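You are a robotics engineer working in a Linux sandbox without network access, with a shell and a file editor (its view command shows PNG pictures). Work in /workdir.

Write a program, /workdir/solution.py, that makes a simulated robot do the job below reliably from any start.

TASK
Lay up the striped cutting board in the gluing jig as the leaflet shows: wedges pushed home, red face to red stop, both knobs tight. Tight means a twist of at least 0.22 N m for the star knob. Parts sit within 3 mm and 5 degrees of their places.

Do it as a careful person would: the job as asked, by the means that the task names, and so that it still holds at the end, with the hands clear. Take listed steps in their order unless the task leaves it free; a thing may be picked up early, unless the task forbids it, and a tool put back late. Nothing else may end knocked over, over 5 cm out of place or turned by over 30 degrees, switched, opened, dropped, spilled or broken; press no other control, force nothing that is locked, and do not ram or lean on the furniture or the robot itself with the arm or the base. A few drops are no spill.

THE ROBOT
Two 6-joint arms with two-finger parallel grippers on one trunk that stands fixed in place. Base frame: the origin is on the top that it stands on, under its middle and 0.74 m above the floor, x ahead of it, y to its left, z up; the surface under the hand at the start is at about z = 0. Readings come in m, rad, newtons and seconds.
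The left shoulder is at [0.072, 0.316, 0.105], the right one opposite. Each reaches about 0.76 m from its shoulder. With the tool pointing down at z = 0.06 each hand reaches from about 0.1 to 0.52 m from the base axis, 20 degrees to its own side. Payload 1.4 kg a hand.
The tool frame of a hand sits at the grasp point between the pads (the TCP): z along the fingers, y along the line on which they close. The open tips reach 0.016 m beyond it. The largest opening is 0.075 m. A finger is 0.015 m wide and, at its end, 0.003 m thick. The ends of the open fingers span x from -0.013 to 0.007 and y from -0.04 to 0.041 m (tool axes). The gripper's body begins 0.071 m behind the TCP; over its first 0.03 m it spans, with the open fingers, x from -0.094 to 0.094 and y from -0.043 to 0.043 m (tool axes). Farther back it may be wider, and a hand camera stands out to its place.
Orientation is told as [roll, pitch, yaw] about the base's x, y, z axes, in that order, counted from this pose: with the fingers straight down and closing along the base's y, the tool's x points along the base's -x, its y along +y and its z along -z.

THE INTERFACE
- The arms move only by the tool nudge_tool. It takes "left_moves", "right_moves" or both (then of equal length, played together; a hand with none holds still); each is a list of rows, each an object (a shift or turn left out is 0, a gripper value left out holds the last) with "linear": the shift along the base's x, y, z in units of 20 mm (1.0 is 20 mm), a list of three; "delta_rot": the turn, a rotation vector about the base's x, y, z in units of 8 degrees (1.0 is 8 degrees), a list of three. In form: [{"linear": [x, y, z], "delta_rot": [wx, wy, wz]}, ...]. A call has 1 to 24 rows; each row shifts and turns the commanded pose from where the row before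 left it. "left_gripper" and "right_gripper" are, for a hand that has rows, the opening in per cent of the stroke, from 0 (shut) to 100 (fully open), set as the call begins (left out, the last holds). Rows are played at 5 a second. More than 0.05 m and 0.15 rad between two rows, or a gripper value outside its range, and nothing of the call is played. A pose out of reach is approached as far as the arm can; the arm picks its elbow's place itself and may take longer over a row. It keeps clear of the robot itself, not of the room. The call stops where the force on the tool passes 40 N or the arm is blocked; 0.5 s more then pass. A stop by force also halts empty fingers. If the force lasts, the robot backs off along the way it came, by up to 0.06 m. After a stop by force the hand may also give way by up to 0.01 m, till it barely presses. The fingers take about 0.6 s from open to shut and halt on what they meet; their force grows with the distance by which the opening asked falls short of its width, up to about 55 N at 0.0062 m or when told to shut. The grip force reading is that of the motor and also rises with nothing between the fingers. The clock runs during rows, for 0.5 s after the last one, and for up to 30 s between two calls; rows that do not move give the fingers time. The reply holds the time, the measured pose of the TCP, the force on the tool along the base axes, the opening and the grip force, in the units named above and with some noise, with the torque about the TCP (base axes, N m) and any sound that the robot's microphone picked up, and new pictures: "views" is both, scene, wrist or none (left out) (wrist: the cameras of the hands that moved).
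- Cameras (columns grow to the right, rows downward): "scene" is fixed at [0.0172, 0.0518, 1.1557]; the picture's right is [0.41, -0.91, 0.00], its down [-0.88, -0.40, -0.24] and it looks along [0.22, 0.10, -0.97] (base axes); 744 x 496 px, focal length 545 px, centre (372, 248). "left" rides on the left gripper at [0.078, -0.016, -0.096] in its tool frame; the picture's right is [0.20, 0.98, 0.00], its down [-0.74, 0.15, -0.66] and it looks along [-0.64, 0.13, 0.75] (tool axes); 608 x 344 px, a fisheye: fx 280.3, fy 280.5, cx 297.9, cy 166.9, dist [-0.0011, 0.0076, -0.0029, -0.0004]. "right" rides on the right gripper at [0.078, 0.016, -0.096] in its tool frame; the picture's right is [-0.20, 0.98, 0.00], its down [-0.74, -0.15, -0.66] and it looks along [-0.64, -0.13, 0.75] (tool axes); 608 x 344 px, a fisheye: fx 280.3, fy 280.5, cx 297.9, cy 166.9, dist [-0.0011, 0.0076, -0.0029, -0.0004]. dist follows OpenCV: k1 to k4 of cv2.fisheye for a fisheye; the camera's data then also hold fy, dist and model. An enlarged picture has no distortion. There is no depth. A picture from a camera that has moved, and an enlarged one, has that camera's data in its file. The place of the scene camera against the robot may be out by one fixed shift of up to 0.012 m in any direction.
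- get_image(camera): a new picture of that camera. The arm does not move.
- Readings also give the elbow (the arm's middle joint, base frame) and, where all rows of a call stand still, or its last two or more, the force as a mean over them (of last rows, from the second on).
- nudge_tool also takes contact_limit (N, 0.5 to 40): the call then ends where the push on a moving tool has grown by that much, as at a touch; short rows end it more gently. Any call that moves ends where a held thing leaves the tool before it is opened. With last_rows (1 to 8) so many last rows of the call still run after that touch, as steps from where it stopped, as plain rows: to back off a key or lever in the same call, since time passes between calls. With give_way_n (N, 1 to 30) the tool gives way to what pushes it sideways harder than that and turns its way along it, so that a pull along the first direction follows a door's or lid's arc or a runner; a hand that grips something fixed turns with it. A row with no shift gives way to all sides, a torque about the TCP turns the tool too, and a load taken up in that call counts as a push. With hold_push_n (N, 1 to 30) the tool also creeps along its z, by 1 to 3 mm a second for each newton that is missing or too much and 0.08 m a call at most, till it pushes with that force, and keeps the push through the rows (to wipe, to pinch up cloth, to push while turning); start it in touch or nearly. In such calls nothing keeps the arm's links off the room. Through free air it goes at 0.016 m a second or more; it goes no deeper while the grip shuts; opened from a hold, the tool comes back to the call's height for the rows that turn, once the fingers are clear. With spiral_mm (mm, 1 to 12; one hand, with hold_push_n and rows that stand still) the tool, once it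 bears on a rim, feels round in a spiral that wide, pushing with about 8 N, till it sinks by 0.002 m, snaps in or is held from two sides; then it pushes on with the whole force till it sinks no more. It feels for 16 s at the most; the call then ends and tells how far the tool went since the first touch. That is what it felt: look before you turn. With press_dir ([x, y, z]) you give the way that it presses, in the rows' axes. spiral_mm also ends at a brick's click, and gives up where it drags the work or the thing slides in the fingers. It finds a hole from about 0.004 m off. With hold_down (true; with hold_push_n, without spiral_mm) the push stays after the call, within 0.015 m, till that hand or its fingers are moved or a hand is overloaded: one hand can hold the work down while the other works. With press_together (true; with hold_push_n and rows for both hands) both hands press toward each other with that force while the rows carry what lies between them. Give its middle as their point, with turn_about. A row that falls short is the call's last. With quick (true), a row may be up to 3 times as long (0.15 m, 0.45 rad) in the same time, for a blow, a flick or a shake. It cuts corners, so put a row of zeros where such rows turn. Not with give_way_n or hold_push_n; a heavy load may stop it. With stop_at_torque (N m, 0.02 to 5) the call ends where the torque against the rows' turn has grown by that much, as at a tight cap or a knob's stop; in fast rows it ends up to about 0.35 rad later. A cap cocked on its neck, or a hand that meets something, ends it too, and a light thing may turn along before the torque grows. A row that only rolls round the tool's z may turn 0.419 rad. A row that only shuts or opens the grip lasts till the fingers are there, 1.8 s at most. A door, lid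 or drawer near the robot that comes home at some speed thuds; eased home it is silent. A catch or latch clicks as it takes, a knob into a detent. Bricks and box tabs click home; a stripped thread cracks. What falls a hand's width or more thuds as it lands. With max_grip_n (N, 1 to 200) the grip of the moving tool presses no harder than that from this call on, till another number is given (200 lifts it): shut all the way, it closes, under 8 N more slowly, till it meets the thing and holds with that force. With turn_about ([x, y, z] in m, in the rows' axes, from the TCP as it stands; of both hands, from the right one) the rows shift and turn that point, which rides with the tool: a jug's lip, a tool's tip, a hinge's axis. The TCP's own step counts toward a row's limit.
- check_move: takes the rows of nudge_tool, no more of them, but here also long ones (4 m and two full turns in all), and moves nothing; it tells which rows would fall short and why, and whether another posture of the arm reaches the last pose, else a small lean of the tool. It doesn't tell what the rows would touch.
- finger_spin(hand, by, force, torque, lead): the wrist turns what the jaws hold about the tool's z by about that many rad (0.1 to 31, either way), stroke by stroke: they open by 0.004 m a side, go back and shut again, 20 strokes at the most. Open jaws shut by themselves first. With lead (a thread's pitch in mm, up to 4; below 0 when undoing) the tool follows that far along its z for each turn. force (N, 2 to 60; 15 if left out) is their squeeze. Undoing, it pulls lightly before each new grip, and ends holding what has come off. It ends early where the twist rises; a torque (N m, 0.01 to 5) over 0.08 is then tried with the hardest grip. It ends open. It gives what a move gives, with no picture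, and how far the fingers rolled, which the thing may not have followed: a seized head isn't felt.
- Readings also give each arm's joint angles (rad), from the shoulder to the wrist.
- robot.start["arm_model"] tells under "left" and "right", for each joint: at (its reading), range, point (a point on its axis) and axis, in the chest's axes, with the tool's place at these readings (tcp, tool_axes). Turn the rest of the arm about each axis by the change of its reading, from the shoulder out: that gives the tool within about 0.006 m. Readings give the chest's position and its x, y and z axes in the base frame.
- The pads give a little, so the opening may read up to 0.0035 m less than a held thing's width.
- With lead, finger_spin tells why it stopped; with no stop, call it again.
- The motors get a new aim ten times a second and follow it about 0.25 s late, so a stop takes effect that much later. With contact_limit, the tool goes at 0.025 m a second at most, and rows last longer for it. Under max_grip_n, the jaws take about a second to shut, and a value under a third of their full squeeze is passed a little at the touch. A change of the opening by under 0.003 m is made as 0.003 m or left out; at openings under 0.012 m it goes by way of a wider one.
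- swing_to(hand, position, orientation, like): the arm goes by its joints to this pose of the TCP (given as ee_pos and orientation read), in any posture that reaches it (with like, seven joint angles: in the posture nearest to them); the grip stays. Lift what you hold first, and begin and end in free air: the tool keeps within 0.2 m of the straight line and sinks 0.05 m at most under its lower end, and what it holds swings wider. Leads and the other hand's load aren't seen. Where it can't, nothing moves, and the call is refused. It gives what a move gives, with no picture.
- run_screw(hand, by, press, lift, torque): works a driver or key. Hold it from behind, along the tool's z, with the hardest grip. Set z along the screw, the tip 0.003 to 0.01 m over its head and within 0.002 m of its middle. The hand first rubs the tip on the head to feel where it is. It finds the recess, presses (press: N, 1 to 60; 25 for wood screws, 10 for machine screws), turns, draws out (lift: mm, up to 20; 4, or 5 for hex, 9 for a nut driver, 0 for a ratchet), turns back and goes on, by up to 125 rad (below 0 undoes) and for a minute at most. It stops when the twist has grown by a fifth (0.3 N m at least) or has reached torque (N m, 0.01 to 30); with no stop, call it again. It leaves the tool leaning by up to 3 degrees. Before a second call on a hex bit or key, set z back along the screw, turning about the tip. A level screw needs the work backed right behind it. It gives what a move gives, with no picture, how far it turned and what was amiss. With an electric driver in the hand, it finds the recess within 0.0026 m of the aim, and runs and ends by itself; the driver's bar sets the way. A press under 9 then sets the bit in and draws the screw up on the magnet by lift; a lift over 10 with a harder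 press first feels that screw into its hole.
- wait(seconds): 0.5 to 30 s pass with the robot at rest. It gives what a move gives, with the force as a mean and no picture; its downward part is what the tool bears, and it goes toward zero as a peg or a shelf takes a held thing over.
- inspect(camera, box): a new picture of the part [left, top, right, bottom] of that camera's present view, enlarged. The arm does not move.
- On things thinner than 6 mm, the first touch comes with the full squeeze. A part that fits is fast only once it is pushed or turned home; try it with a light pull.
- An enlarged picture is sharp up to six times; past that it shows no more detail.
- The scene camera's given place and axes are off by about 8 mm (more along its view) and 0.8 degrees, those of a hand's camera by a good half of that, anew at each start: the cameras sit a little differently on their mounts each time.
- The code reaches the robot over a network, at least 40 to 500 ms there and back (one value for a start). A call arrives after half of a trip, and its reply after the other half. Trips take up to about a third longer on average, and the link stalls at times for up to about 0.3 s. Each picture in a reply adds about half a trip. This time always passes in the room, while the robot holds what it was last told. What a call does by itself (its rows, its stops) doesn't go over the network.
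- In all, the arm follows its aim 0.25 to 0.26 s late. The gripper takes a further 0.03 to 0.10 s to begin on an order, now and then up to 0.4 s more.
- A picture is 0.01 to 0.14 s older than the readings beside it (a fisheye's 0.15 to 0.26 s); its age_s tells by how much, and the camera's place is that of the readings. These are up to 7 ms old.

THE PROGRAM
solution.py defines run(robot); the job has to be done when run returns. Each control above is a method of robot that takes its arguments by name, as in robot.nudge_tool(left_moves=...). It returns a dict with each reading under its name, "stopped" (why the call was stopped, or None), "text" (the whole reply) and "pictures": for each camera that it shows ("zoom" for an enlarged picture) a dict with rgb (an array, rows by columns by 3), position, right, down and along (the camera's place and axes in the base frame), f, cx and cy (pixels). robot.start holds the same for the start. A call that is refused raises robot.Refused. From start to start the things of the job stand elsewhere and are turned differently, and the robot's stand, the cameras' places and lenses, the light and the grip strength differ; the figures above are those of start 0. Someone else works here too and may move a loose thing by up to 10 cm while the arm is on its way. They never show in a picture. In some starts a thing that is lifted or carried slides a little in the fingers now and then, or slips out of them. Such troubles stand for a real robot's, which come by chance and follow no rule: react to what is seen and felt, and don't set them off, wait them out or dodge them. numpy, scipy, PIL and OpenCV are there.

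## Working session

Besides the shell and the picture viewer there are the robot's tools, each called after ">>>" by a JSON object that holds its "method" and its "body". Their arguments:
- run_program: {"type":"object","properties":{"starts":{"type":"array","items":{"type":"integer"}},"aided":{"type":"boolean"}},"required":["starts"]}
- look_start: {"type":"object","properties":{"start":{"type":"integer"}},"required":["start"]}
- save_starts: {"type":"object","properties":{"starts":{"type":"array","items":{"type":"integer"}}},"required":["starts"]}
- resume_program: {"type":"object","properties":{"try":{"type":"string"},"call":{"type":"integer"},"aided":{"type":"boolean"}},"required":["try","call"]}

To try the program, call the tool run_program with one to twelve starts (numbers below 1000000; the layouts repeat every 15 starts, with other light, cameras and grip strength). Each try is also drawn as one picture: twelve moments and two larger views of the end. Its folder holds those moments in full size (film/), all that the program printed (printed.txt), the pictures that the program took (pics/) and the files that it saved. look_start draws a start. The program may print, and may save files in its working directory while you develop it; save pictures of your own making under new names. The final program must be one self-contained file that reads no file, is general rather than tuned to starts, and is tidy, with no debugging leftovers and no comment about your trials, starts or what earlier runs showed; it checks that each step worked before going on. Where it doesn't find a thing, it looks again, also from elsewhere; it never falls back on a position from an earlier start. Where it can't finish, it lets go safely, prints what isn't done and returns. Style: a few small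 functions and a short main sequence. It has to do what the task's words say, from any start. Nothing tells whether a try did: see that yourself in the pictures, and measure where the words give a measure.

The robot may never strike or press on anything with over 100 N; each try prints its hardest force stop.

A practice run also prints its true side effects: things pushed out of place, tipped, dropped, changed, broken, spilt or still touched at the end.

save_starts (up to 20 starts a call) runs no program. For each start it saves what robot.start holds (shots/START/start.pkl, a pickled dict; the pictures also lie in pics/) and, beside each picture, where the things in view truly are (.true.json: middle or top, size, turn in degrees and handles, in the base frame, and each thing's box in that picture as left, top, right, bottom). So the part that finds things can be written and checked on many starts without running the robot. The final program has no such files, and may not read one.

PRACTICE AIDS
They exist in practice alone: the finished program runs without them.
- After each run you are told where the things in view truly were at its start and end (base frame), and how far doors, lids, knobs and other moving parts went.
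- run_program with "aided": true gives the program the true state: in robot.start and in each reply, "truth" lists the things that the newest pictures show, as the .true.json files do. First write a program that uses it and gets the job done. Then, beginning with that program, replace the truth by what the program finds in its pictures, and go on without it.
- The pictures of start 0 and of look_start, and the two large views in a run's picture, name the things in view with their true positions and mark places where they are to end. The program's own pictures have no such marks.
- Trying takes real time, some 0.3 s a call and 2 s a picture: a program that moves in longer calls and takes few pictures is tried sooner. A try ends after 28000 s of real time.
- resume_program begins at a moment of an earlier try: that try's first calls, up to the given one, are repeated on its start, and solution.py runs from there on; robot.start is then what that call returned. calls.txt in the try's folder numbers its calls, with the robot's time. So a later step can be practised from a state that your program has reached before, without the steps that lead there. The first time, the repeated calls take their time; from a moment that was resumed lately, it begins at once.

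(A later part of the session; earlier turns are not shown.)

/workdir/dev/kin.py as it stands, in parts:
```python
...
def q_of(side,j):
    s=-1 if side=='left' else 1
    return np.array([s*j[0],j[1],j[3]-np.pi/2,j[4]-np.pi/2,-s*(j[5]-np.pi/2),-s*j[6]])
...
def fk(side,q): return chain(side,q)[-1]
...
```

```bash
cd /workdir; cat dev/kin.py dev/exp_base.py dev/vis0.py
```

```text
import numpy as np, cv2, pickle, json
from scipy.spatial.transform import Rotation
DOWN=np.diag([-1.,1,-1])
def rot(v): return Rotation.from_rotvec(v).as_matrix()
def rotvec(R): return Rotation.from_matrix(R).as_rotvec()
def rx(a): return rot([a,0,0])
def ry(a): return rot([0,a,0])
def rz(a): return rot([0,0,a])
def pose(R=np.eye(3),p=(0,0,0)):
    T=np.eye(4);T[:3,:3]=R;T[:3,3]=p;return T
inv=np.linalg.inv
BASE={'left':np.array([.06,.3,.105]),'right':np.array([.06,-.3,.105])}
LO=np.array([-2.58,-1.53,-1.535,-3.106,-1.535,-2.059]);HI=np.array([2.58,2.05,1.483,-.035,1.535,2.059])
def q_of(side,j):
    s=-1 if side=='left' else 1
    return np.array([s*j[0],j[1],j[3]-np.pi/2,j[4]-np.pi/2,-s*(j[5]-np.pi/2),-s*j[6]])
def chain(side,q):
    T=pose(rz(q[0]),BASE[side]);out=[T]
    for R,p in ((ry(q[1]),(.02,0,0)),(ry(q[2]),(0,0,.264)),(ry(q[3]),(.245,0,.06)),(rx(q[4]),(0,0,-.074)),(rz(q[5]),(0,0,0)),(DOWN,(-.044,0,-.1663))):
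        T=T@pose(R,p);out.append(T)
    return out
def fk(side,q): return chain(side,q)[-1]
def ik(side,T):
    R6=T[:3,:3]@DOWN;P=T[:3,3]-R6@[-.044,0,-.1663]-BASE[side]
    q0=np.arctan2(P[1],P[0])
    pitch,roll,yaw=Rotation.from_matrix(rz(-q0)@R6).as_euler('YXZ')
    r=np.hypot(P[0],P[1])-.02+.074*np.sin(pitch);z=P[2]+.074*np.cos(pitch)
    a,b=.264,np.hypot(.245,.06);d=np.hypot(r,z)
    c=(d*d-a*a-b*b)/(2*a*b)
    if abs(c)>1: return None
    e=np.arccos(c)
    q1=np.arctan2(r,z)-np.arctan2(b*np.sin(e),a+b*np.cos(e))
    q2=e-np.arctan2(.245,.06)
    return np.array([q0,q1,q2,pitch-q1-q2,roll,yaw])
def ok(q,m=0.): return q is not None and (q>=LO+m).all() and (q<=HI-m).all()
def read_pose(r,side):
    return pose(Rotation.from_euler('xyz',r[side+'_orientation']).as_matrix()@DOWN,r[side+'_ee_pos'])
LOG=[]
class Arm:
    def __init__(s,robot,side):
        s.robot=robot;s.side=side;s.r=robot.start;s.cmd=read_pose(s.r,side)
    def log(s,r,tag,**kw):
        d={k:v for k,v in r.items() if k not in('text',)};d['tag']=tag;d['side']=s.side;d['cmd']=s.cmd.copy();d.update(kw)
        if 'pictures' in d: d['pictures']={k:{a:(b if a!='rgb' else cv2.imencode('.png',b)[1]) for a,b in p.items()} for k,p in d['pictures'].items()}
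        LOG.append(d)
    def play(s,path,tag='',**kw):
        rows=[];T=s.cmd
        for U in path:
            rows.append({'linear':((U[:3,3]-T[:3,3])/.02).tolist(),'delta_rot':(rotvec(U[:3,:3]@T[:3,:3].T)/np.radians(8)).tolist()});T=U
        for i in range(0,len(rows),24):
            k=dict(kw)
            if i+24<len(rows): k.pop('views',None)
            s.r=s.robot.nudge_tool(**{s.side+'_moves':rows[i:i+24]},**k)
            if s.r['stopped']: print('STOP',s.r['stopped']);break
        s.cmd=T;s.log(s.r,tag)
        M=read_pose(s.r,s.side)
        print(tag,'t',s.r['time'],'err mm',np.round((M[:3,3]-T[:3,3])*1000,1),'deg',np.round(np.degrees(rotvec(M[:3,:3]@T[:3,:3].T)),2),'F',s.r[s.side+'_contact_force'],'M',s.r[s.side+'_moment'])
        return s.r
    def goq(s,q,tag='',rest=2,**kw):
        q0=ik(s.side,s.cmd);assert ok(q),q
        n=1
        while True:
            P=[fk(s.side,q0+(q-q0)*t) for t in np.linspace(0,1,n+1)]
            if all(np.linalg.norm(a[:3,3]-b[:3,3])<.04 and np.linalg.norm(rotvec(a[:3,:3]@b[:3,:3].T))<.14 for a,b in zip(P,P[1:])):break
            n+=1
        return s.play(P[1:]+[P[-1]]*rest,tag,**kw)
    def go(s,T,tag='',**kw): return s.goq(ik(s.side,T),tag,**kw)
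    def zoom(s,box,tag='',cam=None):
        r=s.robot.inspect(camera=cam or s.side,box=box);s.log(r,tag,box=box,reading={k:v for k,v in s.r.items() if k not in('pictures','text','truth')});return r
def save():
    pickle.dump(LOG,open('log.pkl','wb'))
def tool(p,yaw=0,pitch=0,roll=0):
    return pose(rz(np.radians(yaw))@ry(np.radians(pitch))@rx(np.radians(roll))@DOWN,p)
from kin import *
from scipy.spatial import ConvexHull
from scipy.optimize import least_squares
def apply(T,P): return P@T[:3,:3].T+T[:3,3]
class Solid:
    def __init__(s,pts):
        pts=np.array(pts,float);h=ConvexHull(pts);s.pts=pts
        s.planes=h.equations[np.unique(np.round(h.equations,6),axis=0,return_index=True)[1]]
        E=[]
        for i,nb in enumerate(h.neighbors):
            for k,j in enumerate(nb):
                if j>i and h.equations[i,:3]@h.equations[j,:3]<.9999:
                    a,b=np.delete(h.simplices[i],k);E.append((a,b,i,j))
        E=np.array(E);s.idx=E[:,:2];s.a,s.b=pts[E[:,0]],pts[E[:,1]];s.n1,s.n2=h.equations[E[:,2],:3],h.equations[E[:,3],:3]
        s.sharp=(s.n1*s.n2).sum(1)<.7
    def hides(s,eye,P,m=.0004):
        num=-(s.planes[:,:3]@eye+s.planes[:,3]+m);den=(P-eye)@s.planes[:,:3].T
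        t=num/np.where(abs(den)<1e-12,1e-12,den)
        return np.where(den<0,t,0).max(1).clip(0)<np.where(den>=0,t,1).min(1).clip(None,1)
def boxp(x,y,z): return [(a,b,c) for a in x for b in y for c in z]
def cylp(c,r,z,n=16): return [(c[0]+r*np.cos(a),c[1]+r*np.sin(a),h) for a in np.arange(n)*2*np.pi/n for h in z]
class View:
    def __init__(s,p):
        s.p=p;rgb=p['rgb']
        if rgb.ndim<3: rgb=cv2.imdecode(rgb,1)
        s.rgb=rgb;s.f=np.array([p['f'],p.get('fy',p['f'])]);s.c=np.array([p['cx'],p['cy']]);s.k=p.get('dist')
        s.T=pose(Rotation.from_matrix(np.c_[p['right'],p['down'],p['along']]).as_matrix(),p['position'])
        s.img=cv2.GaussianBlur(rgb.astype(np.float32),(0,0),.7)
        s.mask=np.ones(rgb.shape[:2],bool)
    def project(s,P):
        if s.k is None: return P[...,:2]/np.maximum(P[...,2:],1e-6)*s.f+s.c
        r=np.linalg.norm(P[...,:2],axis=-1,keepdims=True)+1e-12;t=np.arctan2(r,P[...,2:])
        return P[...,:2]/r*t*np.polyval([*s.k[::-1],1],t*t)*s.f+s.c
    def sample(s,uv): return cv2.remap(s.img,uv[...,0].astype(np.float32),uv[...,1].astype(np.float32),cv2.INTER_LINEAR,borderMode=cv2.BORDER_REPLICATE)
def edge_points(v,solids,T,step=5,others=()):
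    eye=inv(T)[:3,3];out=[]
    for k,s in enumerate(solids):
        f1,f2=((eye-s.a)*s.n1).sum(1)>0,((eye-s.a)*s.n2).sum(1)>0
        for e in np.flatnonzero((f1!=f2)|(f1&s.sharp)):
            n=int(np.clip(np.linalg.norm(np.diff(v.project(apply(T,np.array([s.a[e],s.b[e]]))),axis=0))/step,1,60))
            for t in (np.arange(n)+.5)/n: out.append((k,*s.idx[e],t,f1[e]!=f2[e]))
    out=np.array(out);P,D=pts_of(solids,out)
    keep=np.ones(len(P),bool)
    for s in [*solids,*others]: keep&=~s.hides(eye,P)
    uv=v.project(apply(T,P));h,w=v.mask.shape
    keep&=(uv>3).all(1)&(uv<[w-4,h-4]).all(1)&(apply(T,P)[:,2]>.01)
    keep[keep]=v.mask[uv[keep,1].astype(int),uv[keep,0].astype(int)]
    return out[keep]
def pts_of(solids,I):
    V=[s.pts if isinstance(s,Solid) else np.array(s) for s in solids];off=np.cumsum([0]+[len(x) for x in V]);V=np.concatenate(V)
    o=off[I[:,0].astype(int)];a=V[o+I[:,1].astype(int)];b=V[o+I[:,2].astype(int)]
    return a+(b-a)*I[:,3:4],(b-a)/np.linalg.norm(b-a,axis=1,keepdims=True)
def search(v,P,D,T,rng):
    uv=v.project(apply(T,P));t=v.project(apply(T,P+D*1e-4))-uv;t/=np.linalg.norm(t,axis=1,keepdims=True);n=t@[[0,1],[-1,0]]
    o=np.arange(-rng-1,rng+1.1,.5)
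    prof=sum(v.sample(uv[:,None]+o[:,None]*n[:,None]+a*t[:,None]) for a in(-2,-1,0,1,2))/5
    g=np.linalg.norm(prof[:,2:]-prof[:,:-2],axis=2);o=o[1:-1]
    pk=(g[:,1:-1]>=g[:,2:])&(g[:,1:-1]>g[:,:-2])
    j=(pk*g[:,1:-1]*np.exp(-.5*(o[1:-1]/rng*1.5)**2)).argmax(1)+1;i=np.arange(len(g))
    a,b,c=g[i,j-1],g[i,j],g[i,j+1]
    d=o[j]+.5*np.clip(.5*(a-c)/np.minimum(a-2*b+c,-1e-6),-.5,.5)
    return uv+d[:,None]*n,n,b*pk.any(1)
def draw(v,items,scale=1):
    im=cv2.resize(v.rgb,None,fx=scale,fy=scale,interpolation=cv2.INTER_CUBIC).copy()
    for solids,T in items:
        I=edge_points(v,solids,T,3)
        if len(I)==0: continue
        for u in (v.project(apply(T,pts_of(solids,I)[0]))+.5)*scale-.5: cv2.circle(im,(int(round(u[0])),int(round(u[1]))),0,(0,255,0),1)
    return im
def load_pic(path):
    p=json.load(open(path+'.json'));p['rgb']=cv2.imread(path+'.png')[...,::-1].copy();return p
```

```bash
cd /workdir; cat dev/campose.py dev/campose2.py; cat dev/mont.py; cat shots/0/pics/000_scene.true.json | head -c 3000
```

```text
from jigfit import *
import sys
G0={'x0': -217.0, 'W': 144.6, 'tp': 18.0, 'fw': 31.5, 'hf': 46.1, 'wi': 124.7, 'wo': 144.2, 'rl': 131.0, 'hr': 27.7, 'ys': 80.3, 'sw': 22.6, 'xb': -214.5, 'xf0': -171.2, 'xf1': -176.1, 'hs': 55.3, 'xp': -196.7, 'ph': 15.7, 'hp': 46.4, 'xs1': 14.9, 'zt': 100.9, 'Wf': 144.0, 'rs': 3.6}
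G={k:v*.9672 for k,v in G0.items()}
JP={14:(.436,.2298),4:(.436,.2298),8:(.436,.2795),0:(.436,.2298)}
def world(s):
    th=json.load(open(f'shots/{s}/pics/000_scene.true.json'))['things']
    S=[Solid(apply(pose(rz(np.radians(t['yaw'])),t['centre']),np.array(boxp(*[(-a/2,a/2) for a in t['size']])))) for t in th if 'strip' in t['name'] or 'caul' in t['name']]
    return S+[Solid(np.array(p)+[*JP[s],0]) for p in jigpts(G)]
def coarse(v,S,T0,R=.11):
    I=edge_points(v,S,T0,6);P,D=pts_of(S,I);Pc=apply(T0,P);Dc=D@T0[:3,:3].T
    uv=v.project(Pc);t=v.project(Pc+Dc*1e-4)-uv;t/=np.linalg.norm(t,axis=1,keepdims=True);n=t@[[0,1],[-1,0]]
    c=np.zeros(3)
    for st,m,w in((.014,7,2.5),(.005,3,1.2)):
        g=np.arange(-m,m+1)*st;W=c+np.stack(np.meshgrid(g,g,g[::2]*.7),-1).reshape(-1,3)
        U=v.project(np.einsum('kij,nj->kni',Rotation.from_rotvec(W).as_matrix(),Pc))
        sc=np.minimum(np.linalg.norm(v.sample(U+n*w)-v.sample(U-n*w),axis=2),60).mean(1);c=W[sc.argmax()]
    return pose(rot(c))@T0
def fine(v,S,T,rs=(6,5,4,3,2,2)):
    for r in rs:
        I=edge_points(v,S,T,4);P,D=pts_of(S,I);uv,n,w=search(v,P,D,T,r);k=w>6
        o=least_squares(lambda x:((v.project(apply(d6(x)@T,P[k]))-uv[k])*n[k]).sum(1),np.zeros(6),loss='cauchy',f_scale=r/4);T=d6(o.x)@T
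    return T,np.median(abs(o.fun)),k.sum()
if __name__=='__main__':
  out={}
  for s in(14,4,8):
    LOG=pickle.load(open(f'runs/005_start{s}/log.pkl','rb'));S=world(s);ims=[]
    VV={sd:[(d,View(d['pictures'][sd])) for d in LOG if sd in d.get('pictures',{}) and d['side']==sd and d['tag'][0] in'sr' and d['tag']!='start'] for sd in('left','right')}
    for sd,V in VV.items():
        if sd=='right': continue
        mx=np.percentile([v.rgb.max(2) for d,v in V],85,axis=0);mask=cv2.erode((mx>105).astype(np.uint8),np.ones((9,9)))>0
        for d,v in V:
            v.mask=mask;T,e,n=fine(v,S,coarse(v,S,inv(v.T)));C=inv(T)
            out.setdefault(s,[]).append((q_of(sd,d[sd+'_joint angles']),read_pose(d,sd),v.T,C,e,d['cmd']))
            if s==14: print(d['tag'],'e %.2f'%e,n,(C[:3,3]-v.T[:3,3])*1000,np.degrees(rotvec(C[:3,:3]@v.T[:3,:3].T)),'camframe',np.degrees(rotvec(v.T[:3,:3].T@C[:3,:3])))
            ims.append(draw(v,[(S,T)]))
    if s==14: mont(ims[2:8],'dev/m1.png',2)
  pickle.dump(out,open('dev/campose.pkl','wb'))
from campose import *
def omaps(v):
    im=cv2.GaussianBlur(np.log(v.rgb.astype(np.float32)+15),(0,0),.8)
    gx,gy=cv2.Sobel(im,-1,1,0)/8,cv2.Sobel(im,-1,0,1)/8
    M=[]
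    for a in np.arange(8)*np.pi/8:
        g=np.linalg.norm(gx*np.cos(a)+gy*np.sin(a),axis=2);h=np.linalg.norm(-gx*np.sin(a)+gy*np.cos(a),axis=2)
        g=np.maximum(g-h,0)*v.mask;M.append((g/(g+.08)).astype(np.float32))
    return M
def cem(v,S,T0,sig,N=1500,seed=0):
    rng=np.random.default_rng(seed);M0=omaps(v);h,w=v.mask.shape
    I=edge_points(v,S,T0,8);P,D=pts_of(S,I);Pc=apply(T0,P).astype(np.float32);Dc=D@T0[:3,:3].T
    t=v.project(Pc+Dc*1e-4)-v.project(Pc);b=np.round(np.arctan2(t[:,0],-t[:,1])/np.pi*8).astype(int)%8
    X=rng.normal(size=(N,6))*sig
    for s in(8,6,5,4,3,2.5,2,1.5,1):
        M=np.array([cv2.GaussianBlur(cv2.dilate(m,np.ones((int(s),int(s)))),(0,0),s/2) for m in M0]);M-=np.array([cv2.GaussianBlur(m,(0,0),3*s) for m in M])*.7
        U=np.rint(v.project(np.einsum('kij,nj->kni',Rotation.from_rotvec(X[:,:3]).as_matrix().astype(np.float32),Pc)+X[:,None,3:].astype(np.float32))).astype(int)
        sc=M[b,U[...,1].clip(0,h-1),U[...,0].clip(0,w-1)].mean(1)-.001*((X/sig)**2).sum(1)
        E=X[np.argsort(-sc)[:N//25]];X=E[rng.integers(len(E),size=N)]+rng.multivariate_normal(np.zeros(6),np.cov(E.T)*.5+np.diag((sig*.03)**2),N);X[:5]=E[:5]
    return d6(E[0])@T0,sc.max()
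if __name__=='__main__':
  out={}
  for s in(14,4,8):
    LOG=pickle.load(open(f'runs/005_start{s}/log.pkl','rb'));S=world(s);ims=[]
    V=[(d,View(d['pictures']['left'])) for d in LOG if 'left' in d.get('pictures',{}) and d['side']=='left' and d['tag'][0] in'sr' and d['tag']!='start'];sd='left'
    mx=np.percentile([v.rgb.max(2) for d,v in V],85,axis=0);mask=cv2.erode((mx>105).astype(np.uint8),np.ones((9,9)))>0
    for d,v in V:
            v.mask=mask;T,sc=cem(v,S,inv(v.T),np.array([.05]*3+[.012]*3));T,e,n=fine(v,S,T,(3,3,2,2));C=inv(T)
            out.setdefault(s,[]).append((q_of(sd,d[sd+'_joint angles']),read_pose(d,sd),v.T,C,e,d['cmd']))
            if s==14: print(d['tag'],'sc %.2f e %.2f'%(sc,e),n,(C[:3,3]-v.T[:3,3])*1000,np.degrees(rotvec(C[:3,:3]@v.T[:3,:3].T)))
            ims.append(draw(v,[(S,T)]))
    if s==14: mont(ims[4:8],'dev/m1.png',2)
    print(s,np.array([o[4] for o in out[s]]))
  pickle.dump(out,open('dev/campose.pkl','wb'))
import sys
from PIL import Image, ImageDraw
def mont(files,out,cols=2,scale=1.0,labels=None):
    ims=[Image.open(f).convert('RGB') if isinstance(f,str) else (f if isinstance(f,Image.Image) else Image.fromarray(f)) for f in files]
    w=max(i.width for i in ims);h=max(i.height for i in ims)
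    w2,h2=int(w*scale),int(h*scale)
    rows=(len(ims)+cols-1)//cols
    M=Image.new('RGB',(w2*cols,h2*rows))
    for k,i in enumerate(ims):
        i=i.resize((int(i.width*scale),int(i.height*scale)),Image.LANCZOS)
        d=ImageDraw.Draw(i); d.text((4,4),str(labels[k] if labels else (files[k][-28:] if isinstance(files[k],str) else k)),fill=(255,255,0))
        M.paste(i,((k%cols)*w2,(k//cols)*h2))
    M.save(out)
if __name__=='__main__':
    mont(sys.argv[4:],sys.argv[1],int(sys.argv[2]),float(sys.argv[3]))
{"time_s": 0.0, "things": [{"name": "cherry strip", "centre": [0.308, 0.511, 0.015], "size": [0.24, 0.028, 0.03], "yaw": -74.0, "tilt": 0, "foot_top_z": [0.0, 0.03], "box": [215, 160, 298, 187]}, {"name": "maple strip", "centre": [0.231, -0.075, 0.015], "size": [0.24, 0.018, 0.03], "yaw": 96.0, "tilt": 0, "foot_top_z": [0.0, 0.03], "box": [417, 287, 531, 332]}, {"name": "walnut strip", "centre": [0.142, 0.052, 0.015], "size": [0.24, 0.03, 0.03], "yaw": -89.0, "tilt": 0, "foot_top_z": [0.0, 0.03], "box": [346, 294, 458, 353]}, {"name": "padauk strip", "centre": [0.232, 0.544, 0.015], "size": [0.24, 0.014, 0.03], "yaw": -91.0, "tilt": 0, "foot_top_z": [0.0, 0.03], "box": [184, 181, 265, 222]}, {"name": "maple strip", "centre": [0.521, 0.519, 0.015], "size": [0.24, 0.018, 0.03], "yaw": 179.0, "tilt": 0, "foot_top_z": [0.0, 0.03], "box": [254, 46, 310, 139]}, {"name": "cherry strip", "centre": [0.188, 0.405, 0.015], "size": [0.24, 0.028, 0.03], "yaw": 88.0, "tilt": 0, "foot_top_z": [0.0, 0.03], "box": [238, 219, 314, 268]}, {"name": "wedge", "centre": [0.453, -0.183, 0.033], "size": [0.03, 0.038, 0.065], "yaw": -151.0, "tilt": 0, "foot_top_z": [0.0, 0.065], "box": [549, 224, 575, 246]}, {"name": "wedge", "centre": [0.409, -0.042, 0.033], "size": [0.03, 0.038, 0.065], "yaw":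 90.0, "tilt": 0, "foot_top_z": [0.0, 0.065], "box": [479, 213, 504, 242]}, {"name": "oak caul", "centre": [0.334, -0.06, 0.013], "size": [0.032, 0.238, 0.025], "yaw": 0.0, "tilt": 0, "foot_top_z": [0.0, 0.025], "box": [430, 235, 540, 293]}, {"name": "star knob", "centre": [0.387, -0.244, 0.012], "size": [0.038, 0.038, 0.024], "yaw": 105.0, "tilt": 0, "foot_top_z": [0.0, 0.024], "box": [564, 267, 584, 285]}, {"name": "star knob", "centre": [0.495, -0.294, 0.012], "size": [0.038, 0.038, 0.024], "yaw": -11.0, "tilt": 0, "foot_top_z": [0.0, 0.024], "box": [603, 236, 623, 249]}, {"name": "lid", "centre": [0.637, -0.26, 0.088], "size": [0.118, 0.118, 0.01], "yaw": -90.0, "tilt": 0, "foot_top_z": [0.084, 0.093], "box": [604, 140, 661, 193]}, {"name": "hand cleaner tub", "centre": [0.637, -0.26, 0.045], "size": [0.11, 0.11, 0.089], "yaw": -90.0, "tilt": 0, "foot_top_z": [0.0, 0.089], "box": [593, 159, 637, 201]}]}
```

```bash
cd /workdir; cat dev/jigfit.py | head -40; cat dev/errmodel2.py; cat dev/fingfit2.py; cat dev/e3.py; ls runs/005_start14 runs/005_start14/pics | head -40
```

```text
from vis0 import *
from mont import mont
np.set_printoptions(precision=2,suppress=True,linewidth=170)
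names='x0 W tp fw hf wi wo rl hr ys sw xb xf0 xf1 hs xp ph hp xs1 zt Wf rs'.split()
g0=dict(x0=-220,W=140,tp=15,fw=30,hf=43,wi=121,wo=136,rl=120,hr=25,ys=70,sw=20,xb=-210,xf0=-166,xf1=-172,hs=50,xp=-190,ph=15,hp=43,xs1=15,zt=95,Wf=140,rs=4)
clicks={'runs/004_start14/pics/003_zoom':'''x0,W,tp 60 301;x0,W,0 62 320;0,Wf,hf 320 137;fw,Wf,hf 351 122;0,-Wf,hf 653 285;fw,-Wf,hf 685 268;fw,-W,tp 683 305;fw,-W,0 682 329;-rl,wo,hr 170 235;-rl,wi,hr 188 243;-rl,wi,tp 189 256;0,wi,hr 339 173;0,wi,tp 339 187;-rl,-wi,hr 477 394;-rl,-wo,hr 503 405;-rl,-wo,tp 503 419;-rl,-wi,tp 478 408;xb,ys+sw,hs 97 267;xf1,ys+sw,hs 148 243;xf1,ys-sw,hs 197 265;xb,ys-sw,hs 145 293;xb,ys-sw,tp 151 348;xf0,ys-sw,tp 208 320;xb,-ys+sw,hs 279 369;xf1,-ys+sw,hs 331 340;xf1,-ys-sw,hs 389 370;xb,-ys-sw,hs 337 400;xf0,-ys-sw,tp 397 423;xp-ph,ph,hp 195 333;xp+ph,-ph,hp 274 331;xp-ph,-ph,hp 234 353;xp-ph,-ph,tp 237 394;xp,0,zt 228 243;xs1,0,zt 488 119''',
'runs/004_start8/pics/003_zoom':'''fw,Wf,hf 2 264;0,Wf,hf 33 277;0,-Wf,hf 368 180;fw,-Wf,hf 342 171;-rl,wo,hr 192 367;-rl,wi,hr 213 360;-rl,wo,tp 193 382;-rl,wi,tp 214 375;xf1,ys+sw,hs 305 314;xb,ys+sw,hs 358 329;xb,ys-sw,hs 415 315;xf1,ys-sw,hs 361 299;xf0,ys+sw,tp 297 384;xb,ys+sw,tp 358 403;xb,ys-sw,tp 414 387;xf1,-ys+sw,hs 496 248;xb,-ys+sw,hs 548 261;xb,-ys-sw,hs 594 249;xf1,-ys-sw,hs 542 235;xb,-ys+sw,tp 546 327;x0,W,tp 305 429;xp,0,zt 460 203;xs1,0,zt 197 133''',
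'runs/002_start0/pics/006_zoom':'''fw,Wf,hf 282 33;0,Wf,hf 265 68;fw,-Wf,hf 619 172;0,-Wf,hf 603 210;x0,W,tp 150 315;x0,-W,tp 492 463;-rl,wo,hr 195 217;-rl,wi,hr 218 224;-rl,-wi,hr 512 354;-rl,-wo,hr 534 362;xs1,0,zt 442 91;xp,0,zt 323 339'''}
def jigpts(g):
    globals().update({k:v/1000 for k,v in g.items()})
    S=[boxp((x0,fw),(-W,W),(0,tp)),boxp((0,fw),(-Wf,Wf),(tp,hf)),boxp((xp-ph,xp+ph),(-ph,ph),(tp,hp)),cylp((xp,0),rs,(hp,zt)),cylp((xs1,0),rs,(hf,zt))]
    for s in(1,-1):
        S.append(boxp((-rl,0),(s*wi,s*wo),(tp,hr)))
        y=(s*ys-sw,s*ys+sw);S.append(boxp((xb,xf0),y,(tp,))+boxp((xb,xf1),y,(hs,)))
    return S
def d6(x): return pose(rot(x[:3]),x[3:])
# correct scene cameras from the true strips
def campose(s):
    v=View(load_pic(f'shots/{s}/pics/000_scene'));th=json.load(open(f'shots/{s}/pics/000_scene.true.json'))['things']
    S=[Solid(apply(pose(rz(np.radians(t['yaw'])),t['centre']),np.array(boxp(*[(-a/2,a/2) for a in t['size']])))) for t in th if 'strip' in t['name'] or 'caul' in t['name']]
    T=inv(v.T)
    for r in(14,12,10,8,6,4,3,2,2):
        I=edge_points(v,S,T,3);P,D=pts_of(S,I);uv,n,w=search(v,P,D,T,r);k=w>8
        x=least_squares(lambda x:((v.project(apply(d6(x)@T,P[k]))-uv[k])*n[k]).sum(1),np.zeros(6),loss='cauchy',f_scale=r/4).x;T=d6(x)@T
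    print(s,'cam err',(inv(T)[:3,3]-v.T[:3,3])*1000,np.degrees(rotvec(inv(T)[:3,:3]@v.T[:3,:3].T)));return T,draw(v,[(S,T)])
if __name__=='__main__':
    V=[View(load_pic(k)) for k in clicks];C,ims=zip(*[campose(s) for s in(14,8,0)])
    J0=[pose(np.eye(3),(.44,.22,0))]*3
    def unpack(x): return dict(zip(names,x[:len(names)])),[J0[i]@pose(rz(x[len(names)+3*i]),(*x[len(names)+3*i+1:len(names)+3*i+3],0)) for i in range(3)]
    def res(x):
        g,J=unpack(x);r=[]
        for v,c,j,t in zip(V,C,J,clicks.values()):
            for e in t.split(';'):
                a,u,w=e.split();r+=list(v.project(apply(c@j,np.array(eval(a,dict(g)))/1000))-[float(u),float(w)])
        return np.r_[r,g['rs']-4]
    o=least_squares(res,np.r_[[g0[n] for n in names],np.zeros(9)]);g,J=unpack(o.x)
    print({k:round(float(v),1) for k,v in g.items()},o.fun.std());print(o.x[len(names):].reshape(3,3)*[57.3,1000,1000])
    # edge refinement with free poses
    V+=[View(load_pic('runs/004_start14/pics/004_zoom')),View(load_pic('runs/004_start8/pics/004_zoom'))]
    T=[c@j for c,j in zip(C,J)];T+=T[:2];Wfix=g['W']
from jigfit import *
exec(open('dev/errmodel.py').read().split('for s,D in')[0])
def fk2(q,dl):
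    T=pose(rz(q[0]),BASE['left'])
    for R,p in ((ry(q[1]),(.02,0,0)),(ry(q[2]),(0,0,.264+dl[0])),(ry(q[3]),(.245+dl[1],0,.06)),(rx(q[4]),(0,0,-.074)),(rz(q[5]),(0,0,0)),(DOWN,(-.044,0,-.1663))): T=T@pose(R,p)
    return T
blocks=dict(off=[.05]*6,mount=[.005]*3+[.007]*3,sag=[.02]*6,lash=[.005]*6,brot=[.02]*3,btr=[.015]*3,links=[.005]*2,gain=[.02]*6)
B0=pose(np.eye(3),BASE['left'])
for use in (['btr'],['btr','sag'],['btr','sag','lash'],['brot','sag','lash'],['btr','sag','lash','gain'],['btr','brot','sag','lash'],['btr','brot','sag','lash','links']):
  use=['off','mount']+use;print(use)
  for s,D in out.items():
    Gv=[grav(d[0]) for d in D];lag=[np.tanh((ik('left',d[5])-d[0])/.004) for d in D]
    sig=np.concatenate([blocks[u] for u in use])
    def unp(x):
        P={k:np.zeros(len(v)) for k,v in blocks.items()};i=0
        for u in use: P[u]=x[i:i+len(blocks[u])];i+=len(blocks[u])
        return P
    def res(x):
        r=[];P=unp(x)
        for (q,T,V,C,e,cmd),g,l in zip(D,Gv,lag):
            dq=P['off']+P['sag']*g+P['lash']*l+P['gain']*q
            M=B0@d6(np.r_[P['brot'],P['btr']])@inv(B0)@fk2(q+dq,P['links'])@MOUNT@d6(P['mount']);r.append(np.r_[(M[:3,3]-C[:3,3])*1000,np.degrees(rotvec(M[:3,:3]@C[:3,:3].T))*4])
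        return np.r_[np.ravel(r)/.7,x/sig]
    o=least_squares(res,np.zeros(len(sig)));R=o.fun[:-len(sig)].reshape(-1,6)*.7;P=unp(o.x)
    print(' ',s,'rms',R.std(0)/[1,1,1,4,4,4],' '.join(f'{u}{P[u]*(1000 if u in("btr","links") else 57.3)}' for u in use if u not in('mount',) and (len(use)>5 or u[0]=='b')))
from fingfit import *
A,Vw,Vs=pickle.load(open('dev/fing.pkl','rb'))
F=np.array([[16,5,-6,0,2.3],[-10,5,-25,0,6.5],[-49,5,-56,2,21],[-58,5,-75,3,22]],float);Fp=F.copy()
ms=[a[0].copy() for a in A];TS=[T for v,g,T in Vs]
BODY=Solid(boxp((-.09,.006),(-.07,.07),(-.1,-.055)))
def outline(v,S,T):
    I=edge_points(v,S,T,3,[BODY]);I=I[I[:,4]>0];P,D=pts_of(S,I);eye=inv(T)[:3,3];far=eye+(P-eye)*3
    k=np.ones(len(P),bool)
    for s in S+[BODY]: k&=~s.hides(eye,far,.00015)
    return I[k]
for r in(6,5,4,3,2,2):
    obs=[]
    for k,v,g in Vw+[(i+10,v,g) for i,(v,g,T) in enumerate(Vs)]:
        T=inv(mount(ms[k])) if k<10 else TS[k-10];S=[Solid(p) for p in fingers(F,g)];I=outline(v,S,T);uv,n,w=search(v,*pts_of(S,I),T,r);m=w>8;obs.append((k,v,g,I[m],uv[m],n[m]))
    def res(x):
        f=x[:20].reshape(4,5);r=[(f-Fp).ravel()/3,[(f[0,3])*30,(f[0,0]-16)*1]]
        for k in range(3): r.append((x[20+6*k:26+6*k]-A[k][0])/A[k][1]*2)
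        for k,v,g,I,uv,n in obs:
            T=inv(mount(x[20+6*k:26+6*k])) if k<10 else TS[k-10]@d6(x[38+6*(k-10):][:6])
            r.append(((v.project(apply(T,pts_of(fingers(f,g),I)[0]))-uv)*n).sum(1)*.5)
        r.append(x[38:]/np.tile([.01]*3+[.003]*3,4))
        return np.concatenate(r)
    o=least_squares(res,np.r_[F.ravel(),*ms,np.zeros(24)],loss='soft_l1',f_scale=.5,x_scale='jac');x=o.x;F=x[:20].reshape(4,5);ms=x[20:38].reshape(3,6);TS=[T@d6(x[38+6*i:][:6]) for i,T in enumerate(TS)]
print(F,np.median(abs(o.fun))*2)
for m,a in zip(ms,A): print(m*([57.3]*3+[1000]*3),a[0]*([57.3]*3+[1000]*3))
ims=[draw(v,[([Solid(p) for p in fingers(F,g)],inv(mount(ms[k])))]) for k,v,g in Vw[8:9]+Vw[13:14]]+[draw(v,[([Solid(p) for p in fingers(F,g)],T)])[:,100:] for (v,g,_),T in list(zip(Vs,TS))[1:3]]
mont(ims,'dev/m1.png',2,.9)
def run(robot):
    L=Arm(robot,'left');R=Arm(robot,'right')
    L.log(robot.start,'start')
    rng=np.random.default_rng(1)
    L.play([pose(L.cmd[:3,:3],np.r_[L.cmd[:2,3],.14])]*2,'up') 
    R.play([pose(R.cmd[:3,:3],np.r_[R.cmd[:2,3],.14])]*2,'up') 
    for a in (.1,-.4,-.9):
        L.goq(np.array([a,-.1,-.1,-.1,.7,-1.9]),f'survey{a}',views='wrist',rest=4)
    n=0
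    while n<22:
        p=np.array([rng.uniform(.2,.42),rng.uniform(.0,.5),rng.uniform(.13,.17)]);T=tool(p,rng.uniform(-110,110),rng.uniform(-20,8),rng.uniform(-15,15))
        q=ik('left',T)
        if not ok(q,.02): continue
        c=(T@[.078,-.016,-.096,1])[:3];d=T[:3,:3]@[-.45,.1,.88];h=c-d*c[2]/d[2]
        if np.linalg.norm(h[:2]-[.33,.23])>.13 or c[2]<.17: continue
        L.goq(q,f'r{n}',views='wrist',rest=4);n+=1
    L.go(tool((.34,.23,.09),0,0,0),'fing',views='both',rest=4)
    for g in (100,70,40,20,0):
        L.play([L.cmd]*8,f'open{g}',views='wrist',left_gripper=g);print(L.r['left_finger_gap'],L.r['left_grasp_force'])
        if g in(100,0): L.zoom([180,60,420,300],'fz')
    p=robot.start['pictures']['scene']
    def px(P):
        d=np.array(P)-p['position'];z=d@p['along'];return np.array([p['cx']+p['f']*(d@p['right'])/z,p['cy']+p['f']*(d@p['down'])/z]),p['f']/z
    def z(P,r,tag):
        c,s=px(P);b=[c[0]-r*s,c[1]-r*s/1.5,c[0]+r*s,c[1]+r*s/1.5]
        b=[int(np.clip(v,0,m)) for v,m in zip(b,(744,496,744,496))]
        if b[2]-b[0]>10 and b[3]-b[1]>10: L.zoom(b,tag,'scene')
    for y,g in((0,100),(45,100),(-45,100),(-45,0)):
        L.go(tool((.34,.23,.12),y,0,0),'fing',rest=4,left_gripper=g);z([.34,.23,.17],.17,'hand')
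    L.goq(np.array([1.,-.1,-.1,-.1,.7,-1.9]),'park')
    for a in (.1,.6,1.1):
        R.goq(np.array([a,-.1,-.1,-.1,-.7,1.9]),f'survey{a}',views='wrist',rest=4)
    save()
runs/005_start14:
calls.txt
film
film.png
log.pkl
pics
printed.txt
solution.py

runs/005_start14/pics:
000_left.json
000_left.png
000_right.json
000_right.png
000_scene.json
000_scene.png
003_left.json
003_left.png
005_left.json
005_left.png
006_left.json
006_left.png
008_left.json
008_left.png
009_left.json
009_left.png
011_left.json
011_left.png
012_left.json
012_left.png
014_left.json
014_left.png
015_left.json
015_left.png
017_left.json
017_left.png
018_left.json
018_left.png
020_left.json
020_left.png
```

View /workdir/start0/pics/000_scene.png

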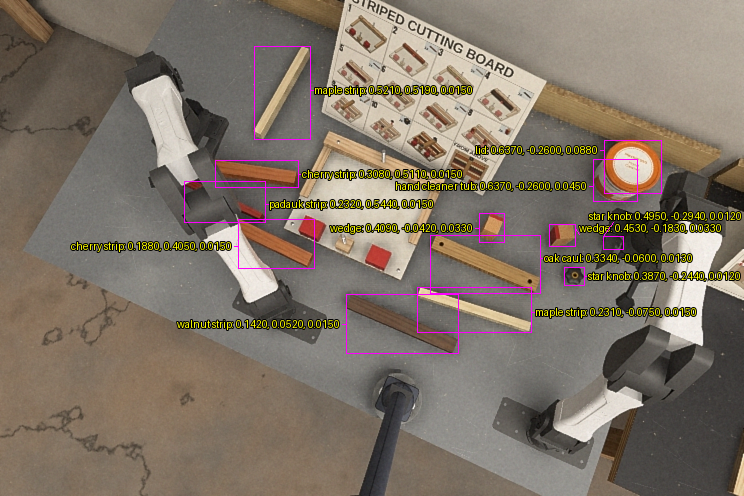

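```bash
cd /workdir; ls runs/005_start14/pics/*.png | tr '\n' ' '; echo; ls runs/004_start8/pics/*.png runs/002_start0/pics/*.png| tr '\n' ' '; python3 dev/mont.py dev/m1.png 2 1.0 runs/005_start14/pics/003_left.png runs/005_start14/pics/005_left.png runs/005_start4/pics/005_left.png runs/005_start8/pics/005_left.png runs/005_start14/pics/011_left.png runs/005_start8/pics/012_left.png; cat runs/005_start14/pics/003_left.json
```

```text
runs/005_start14/pics/000_left.png runs/005_start14/pics/000_right.png runs/005_start14/pics/000_scene.png runs/005_start14/pics/003_left.png runs/005_start14/pics/005_left.png runs/005_start14/pics/006_left.png runs/005_start14/pics/008_left.png runs/005_start14/pics/009_left.png runs/005_start14/pics/011_left.png runs/005_start14/pics/012_left.png runs/005_start14/pics/014_left.png runs/005_start14/pics/015_left.png runs/005_start14/pics/017_left.png runs/005_start14/pics/018_left.png runs/005_start14/pics/020_left.png runs/005_start14/pics/021_left.png runs/005_start14/pics/023_left.png runs/005_start14/pics/025_left.png runs/005_start14/pics/028_left.png runs/005_start14/pics/029_left.png runs/005_start14/pics/031_left.png runs/005_start14/pics/032_left.png runs/005_start14/pics/034_left.png runs/005_start14/pics/035_left.png runs/005_start14/pics/037_left.png runs/005_start14/pics/038_left.png runs/005_start14/pics/040_left.png runs/005_start14/pics/041_left.png runs/005_start14/pics/043_left.png runs/005_start14/pics/043_scene.png runs/005_start14/pics/044_left.png runs/005_start14/pics/045_zoom.png runs/005_start14/pics/046_left.png runs/005_start14/pics/048_left.png runs/005_start14/pics/049_left.png runs/005_start14/pics/051_left.png runs/005_start14/pics/052_zoom.png runs/005_start14/pics/054_zoom.png runs/005_start14/pics/057_zoom.png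 runs/005_start14/pics/060_zoom.png runs/005_start14/pics/062_zoom.png runs/005_start14/pics/065_right.png runs/005_start14/pics/066_right.png runs/005_start14/pics/068_right.png 
runs/002_start0/pics/000_left.png runs/002_start0/pics/000_right.png runs/002_start0/pics/000_scene.png runs/002_start0/pics/001_zoom.png runs/002_start0/pics/002_zoom.png runs/002_start0/pics/003_zoom.png runs/002_start0/pics/004_zoom.png runs/002_start0/pics/005_zoom.png runs/002_start0/pics/006_zoom.png runs/002_start0/pics/007_zoom.png runs/004_start8/pics/000_left.png runs/004_start8/pics/000_right.png runs/004_start8/pics/000_scene.png runs/004_start8/pics/002_scene.png runs/004_start8/pics/003_zoom.png runs/004_start8/pics/004_zoom.png runs/004_start8/pics/005_zoom.png runs/004_start8/pics/006_zoom.png runs/004_start8/pics/007_zoom.png runs/004_start8/pics/008_zoom.png {"position": [0.3054, 0.4644, 0.4331], "right": [0.974, 0.0094, 0.2266], "down": [0.008, -0.9999, 0.0067], "along": [0.2266, -0.0047, -0.974], "f": 280.3, "cx": 297.9, "cy": 166.9, "fy": 280.5, "dist": [-0.0011, 0.0076, -0.0029, -0.0004], "model": "fisheye", "age_s": 0.214}
```

View /workdir/dev/m1.png

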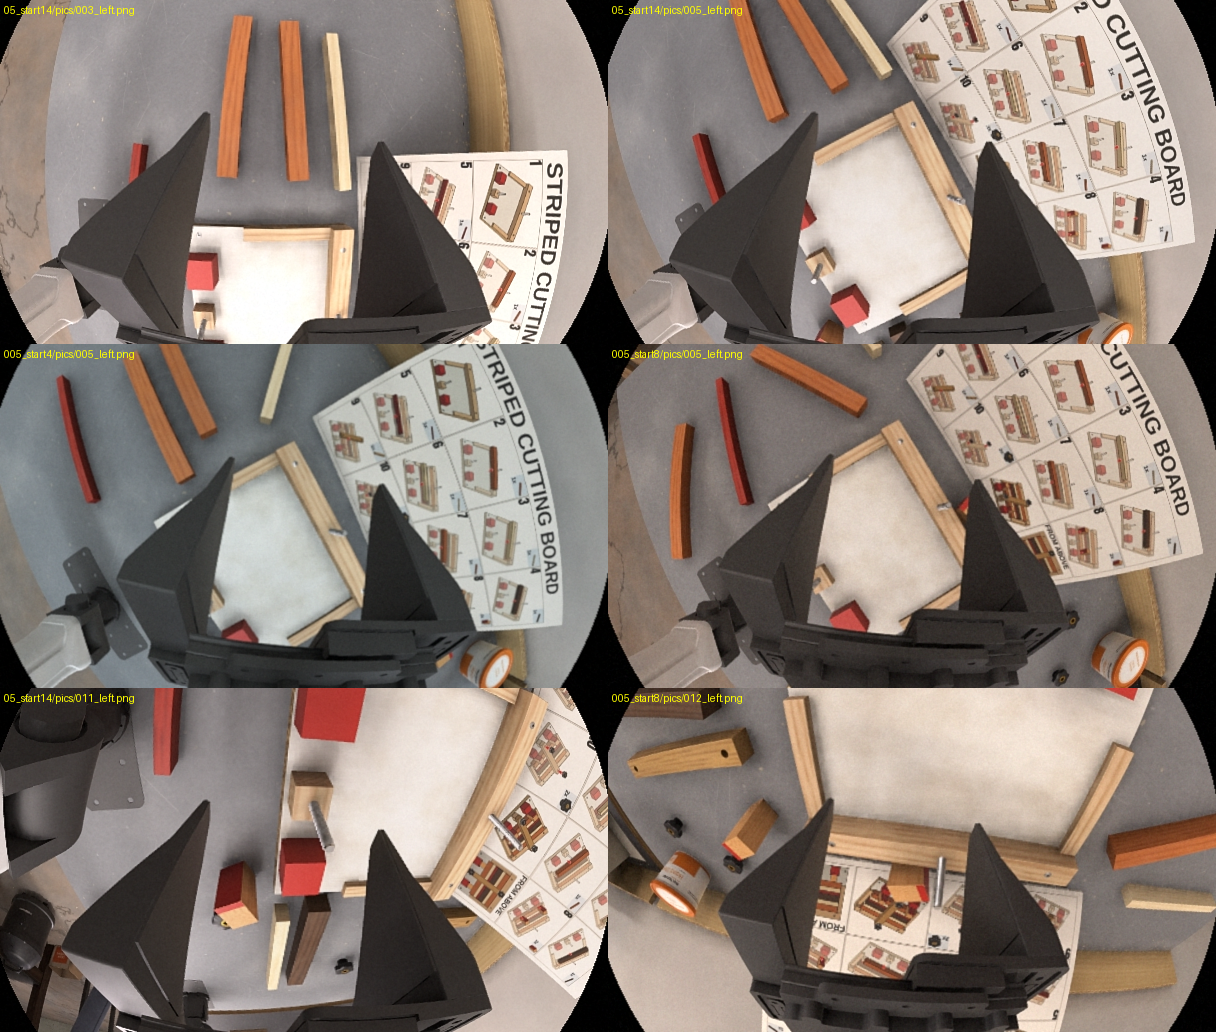

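```bash
cd /workdir; cat > dev/t1.py <<'E'
from kin import *
np.set_printoptions(precision=2,suppress=True,linewidth=170)
for s in range(15):
    r=pickle.load(open(f'shots/{s}/start.pkl','rb'))
    print(s,np.array(r['left_ee_pos']),np.array(r['left_orientation']),np.array(r['right_ee_pos']),np.array(r['right_orientation']),q_of('left',r['left_joint angles']))
print(r.keys())
for a in(.9,0,-1.1):
  for q in([a,-.1,-.1,-.1,.7,-1.9],[a,-.1,-.1,-.1,-.7,1.9]):
    T=fk('left',q);print(a,T[:3,3],(T@[.078,-.016,-.096,1])[:3],T[:3,:3]@[-.6431,.1332,.7541])
E
python3 dev/t1.py; sed -n 1,12p dev/errmodel.py; python3 dev/mont.py dev/m1.png 3 0.62 $(for s in 1 2 3 5 6 7 9 10 11 12 13 4; do echo shots/$s/pics/000_scene.png; done)
```

```text
0 [0.25 0.6  0.1 ] [-0.    0.01  0.02] [ 0.4  -0.29  0.12] [ 0.01  0.02 -0.01] [ 0.9   0.44 -0.18 -0.25  0.01 -0.88]
1 [0.22 0.51 0.11] [0.   0.02 0.01] [ 0.4  -0.3   0.12] [ 0.01  0.02 -0.01] [ 0.8   0.09  0.21 -0.29  0.01 -0.78]
2 [0.4  0.29 0.11] [-0.01  0.01  0.01] [ 0.4  -0.3   0.12] [ 0.01  0.02 -0.01] [-0.01  0.44 -0.24 -0.19 -0.01  0.02]
3 [0.23 0.61 0.11] [ 0.02 -0.    0.02] [ 0.4  -0.3   0.12] [ 0.01  0.02 -0.01] [ 0.95  0.4  -0.17 -0.25  0.01 -0.94]
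4 [0.2  0.52 0.11] [0.   0.02 0.01] [ 0.4  -0.29  0.12] [ 0.01  0.02 -0.01] [ 0.85  0.07  0.23 -0.29  0.01 -0.84]
5 [0.4  0.29 0.12] [-0.01  0.01  0.  ] [ 0.4  -0.3   0.13] [0.01 0.01 0.01] [-0.01  0.44 -0.26 -0.17 -0.01  0.01]
6 [0.4  0.29 0.11] [-0.01  0.01  0.01] [ 0.4  -0.29  0.12] [ 0.01  0.02 -0.  ] [-0.01  0.44 -0.24 -0.19 -0.01  0.01]
7 [0.19 0.52 0.12] [-0.    0.01  0.01] [ 0.39 -0.22  0.12] [ 0.01  0.02 -0.01] [ 0.89  0.07  0.23 -0.28  0.01 -0.88]
8 [0.4  0.29 0.11] [-0.01  0.01  0.01] [ 0.4  -0.29  0.12] [ 0.01  0.02 -0.  ] [-0.01  0.44 -0.22 -0.21 -0.01  0.02]
9 [0.21 0.52 0.12] [-0.    0.02  0.01] [ 0.4  -0.29  0.12] [ 0.01  0.02 -0.01] [ 0.85  0.07  0.22 -0.28  0.01 -0.83]
10 [0.4  0.29 0.12] [-0.01  0.01  0.  ] [ 0.4  -0.29  0.13] [ 0.01  0.03 -0.01] [-0.01  0.44 -0.26 -0.17 -0.01  0.01]
11 [0.4  0.29 0.11] [-0.01  0.01  0.01] [ 0.4  -0.29  0.12] [ 0.01  0.02 -0.01] [-0.01  0.44 -0.24 -0.19 -0.01  0.01]
12 [0.4  0.29 0.12] [-0.01  0.01  0.01] [ 0.4  -0.29  0.12] [ 0.01  0.02 -0.01] [-0.01  0.44 -0.24 -0.18 -0.01  0.01]
13 [0.19 0.63 0.11] [0.   0.   0.02] [ 0.4  -0.29  0.12] [ 0.01  0.02 -0.01] [ 1.09  0.39 -0.15 -0.24  0.   -1.07]
14 [0.2  0.62 0.1 ] [0.   0.01 0.02] [ 0.4  -0.29  0.12] [ 0.01  0.02 -0.01] [ 1.05  0.4  -0.14 -0.25  0.01 -1.03]
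dict_keys(['stopped', 'text', 'time', 'left_ee_pos', 'left_orientation', 'left_contact_force', 'left_moment', 'left_finger_gap', 'left_grasp_force', 'left_joint angles', 'left_elbow', 'right_ee_pos', 'right_orientation', 'right_contact_force', 'right_moment', 'right_finger_gap', 'right_grasp_force', 'right_joint angles', 'right_elbow', 'chest position', 'chest axes', 'pictures', 'arm_model'])
0.9 [0.13 0.61 0.31] [0.11 0.59 0.43] [ 0.14  0.16 -0.98]
0.9 [0.35 0.44 0.31] [0.34 0.45 0.44] [ 0.02 -0.07 -1.  ]
0 [0.35 0.44 0.31] [0.32 0.44 0.43] [ 0.22 -0.01 -0.98]
0 [0.35 0.16 0.31] [0.35 0.17 0.44] [-0.04 -0.05 -1.  ]
-1.1 [0.31 0.11 0.31] [0.3  0.13 0.43] [ 0.09 -0.2  -0.98]
-1.1 [ 0.07 -0.02  0.31] [ 0.08 -0.02  0.44] [-0.07  0.01 -1.  ]
from jigfit import *
out=pickle.load(open('dev/campose.pkl','rb'))
MOUNT=pose(Rotation.from_matrix(np.array([[.2028,-.7385,-.6431],[.9792,.1529,.1332],[0,-.6567,.7541]])).as_matrix(),(.0782,-.0162,-.096))
AX=[2,1,1,1,0,2]
def grav(q):
    ch=chain('left',q);ms=[(1,1.5,(0,0,.13)),(2,1.0,(.12,0,.05)),(3,.47,(0,0,-.05)),(4,.4,(0,0,-.02)),(5,.7,(0,0,-.09))]
    return np.array([sum(np.cross(apply(ch[k],np.array(c))-ch[j][:3,3],[0,0,-9.8*m])@ch[j][:3,AX[j]] for k,m,c in ms if k>=j) for j in range(6)])
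for s,D in out.items():
    print(s,'fk check',np.array([(fk('left',q)[:3,3]-T[:3,3])*1000 for q,T,*_ in D]).std(0),'cam given',np.array([((T@MOUNT)[:3,3]-V[:3,3])*1000 for q,T,V,*_ in D]).mean(0),np.array([((T@MOUNT)[:3,3]-V[:3,3])*1000 for q,T,V,*_ in D]).std(0))
    Gv=[grav(d[0]) for d in D];lag=[np.tanh((ik('left',d[5])-d[0])/.004) for d in D]
    for mode in range(5):
        def res(x):
```

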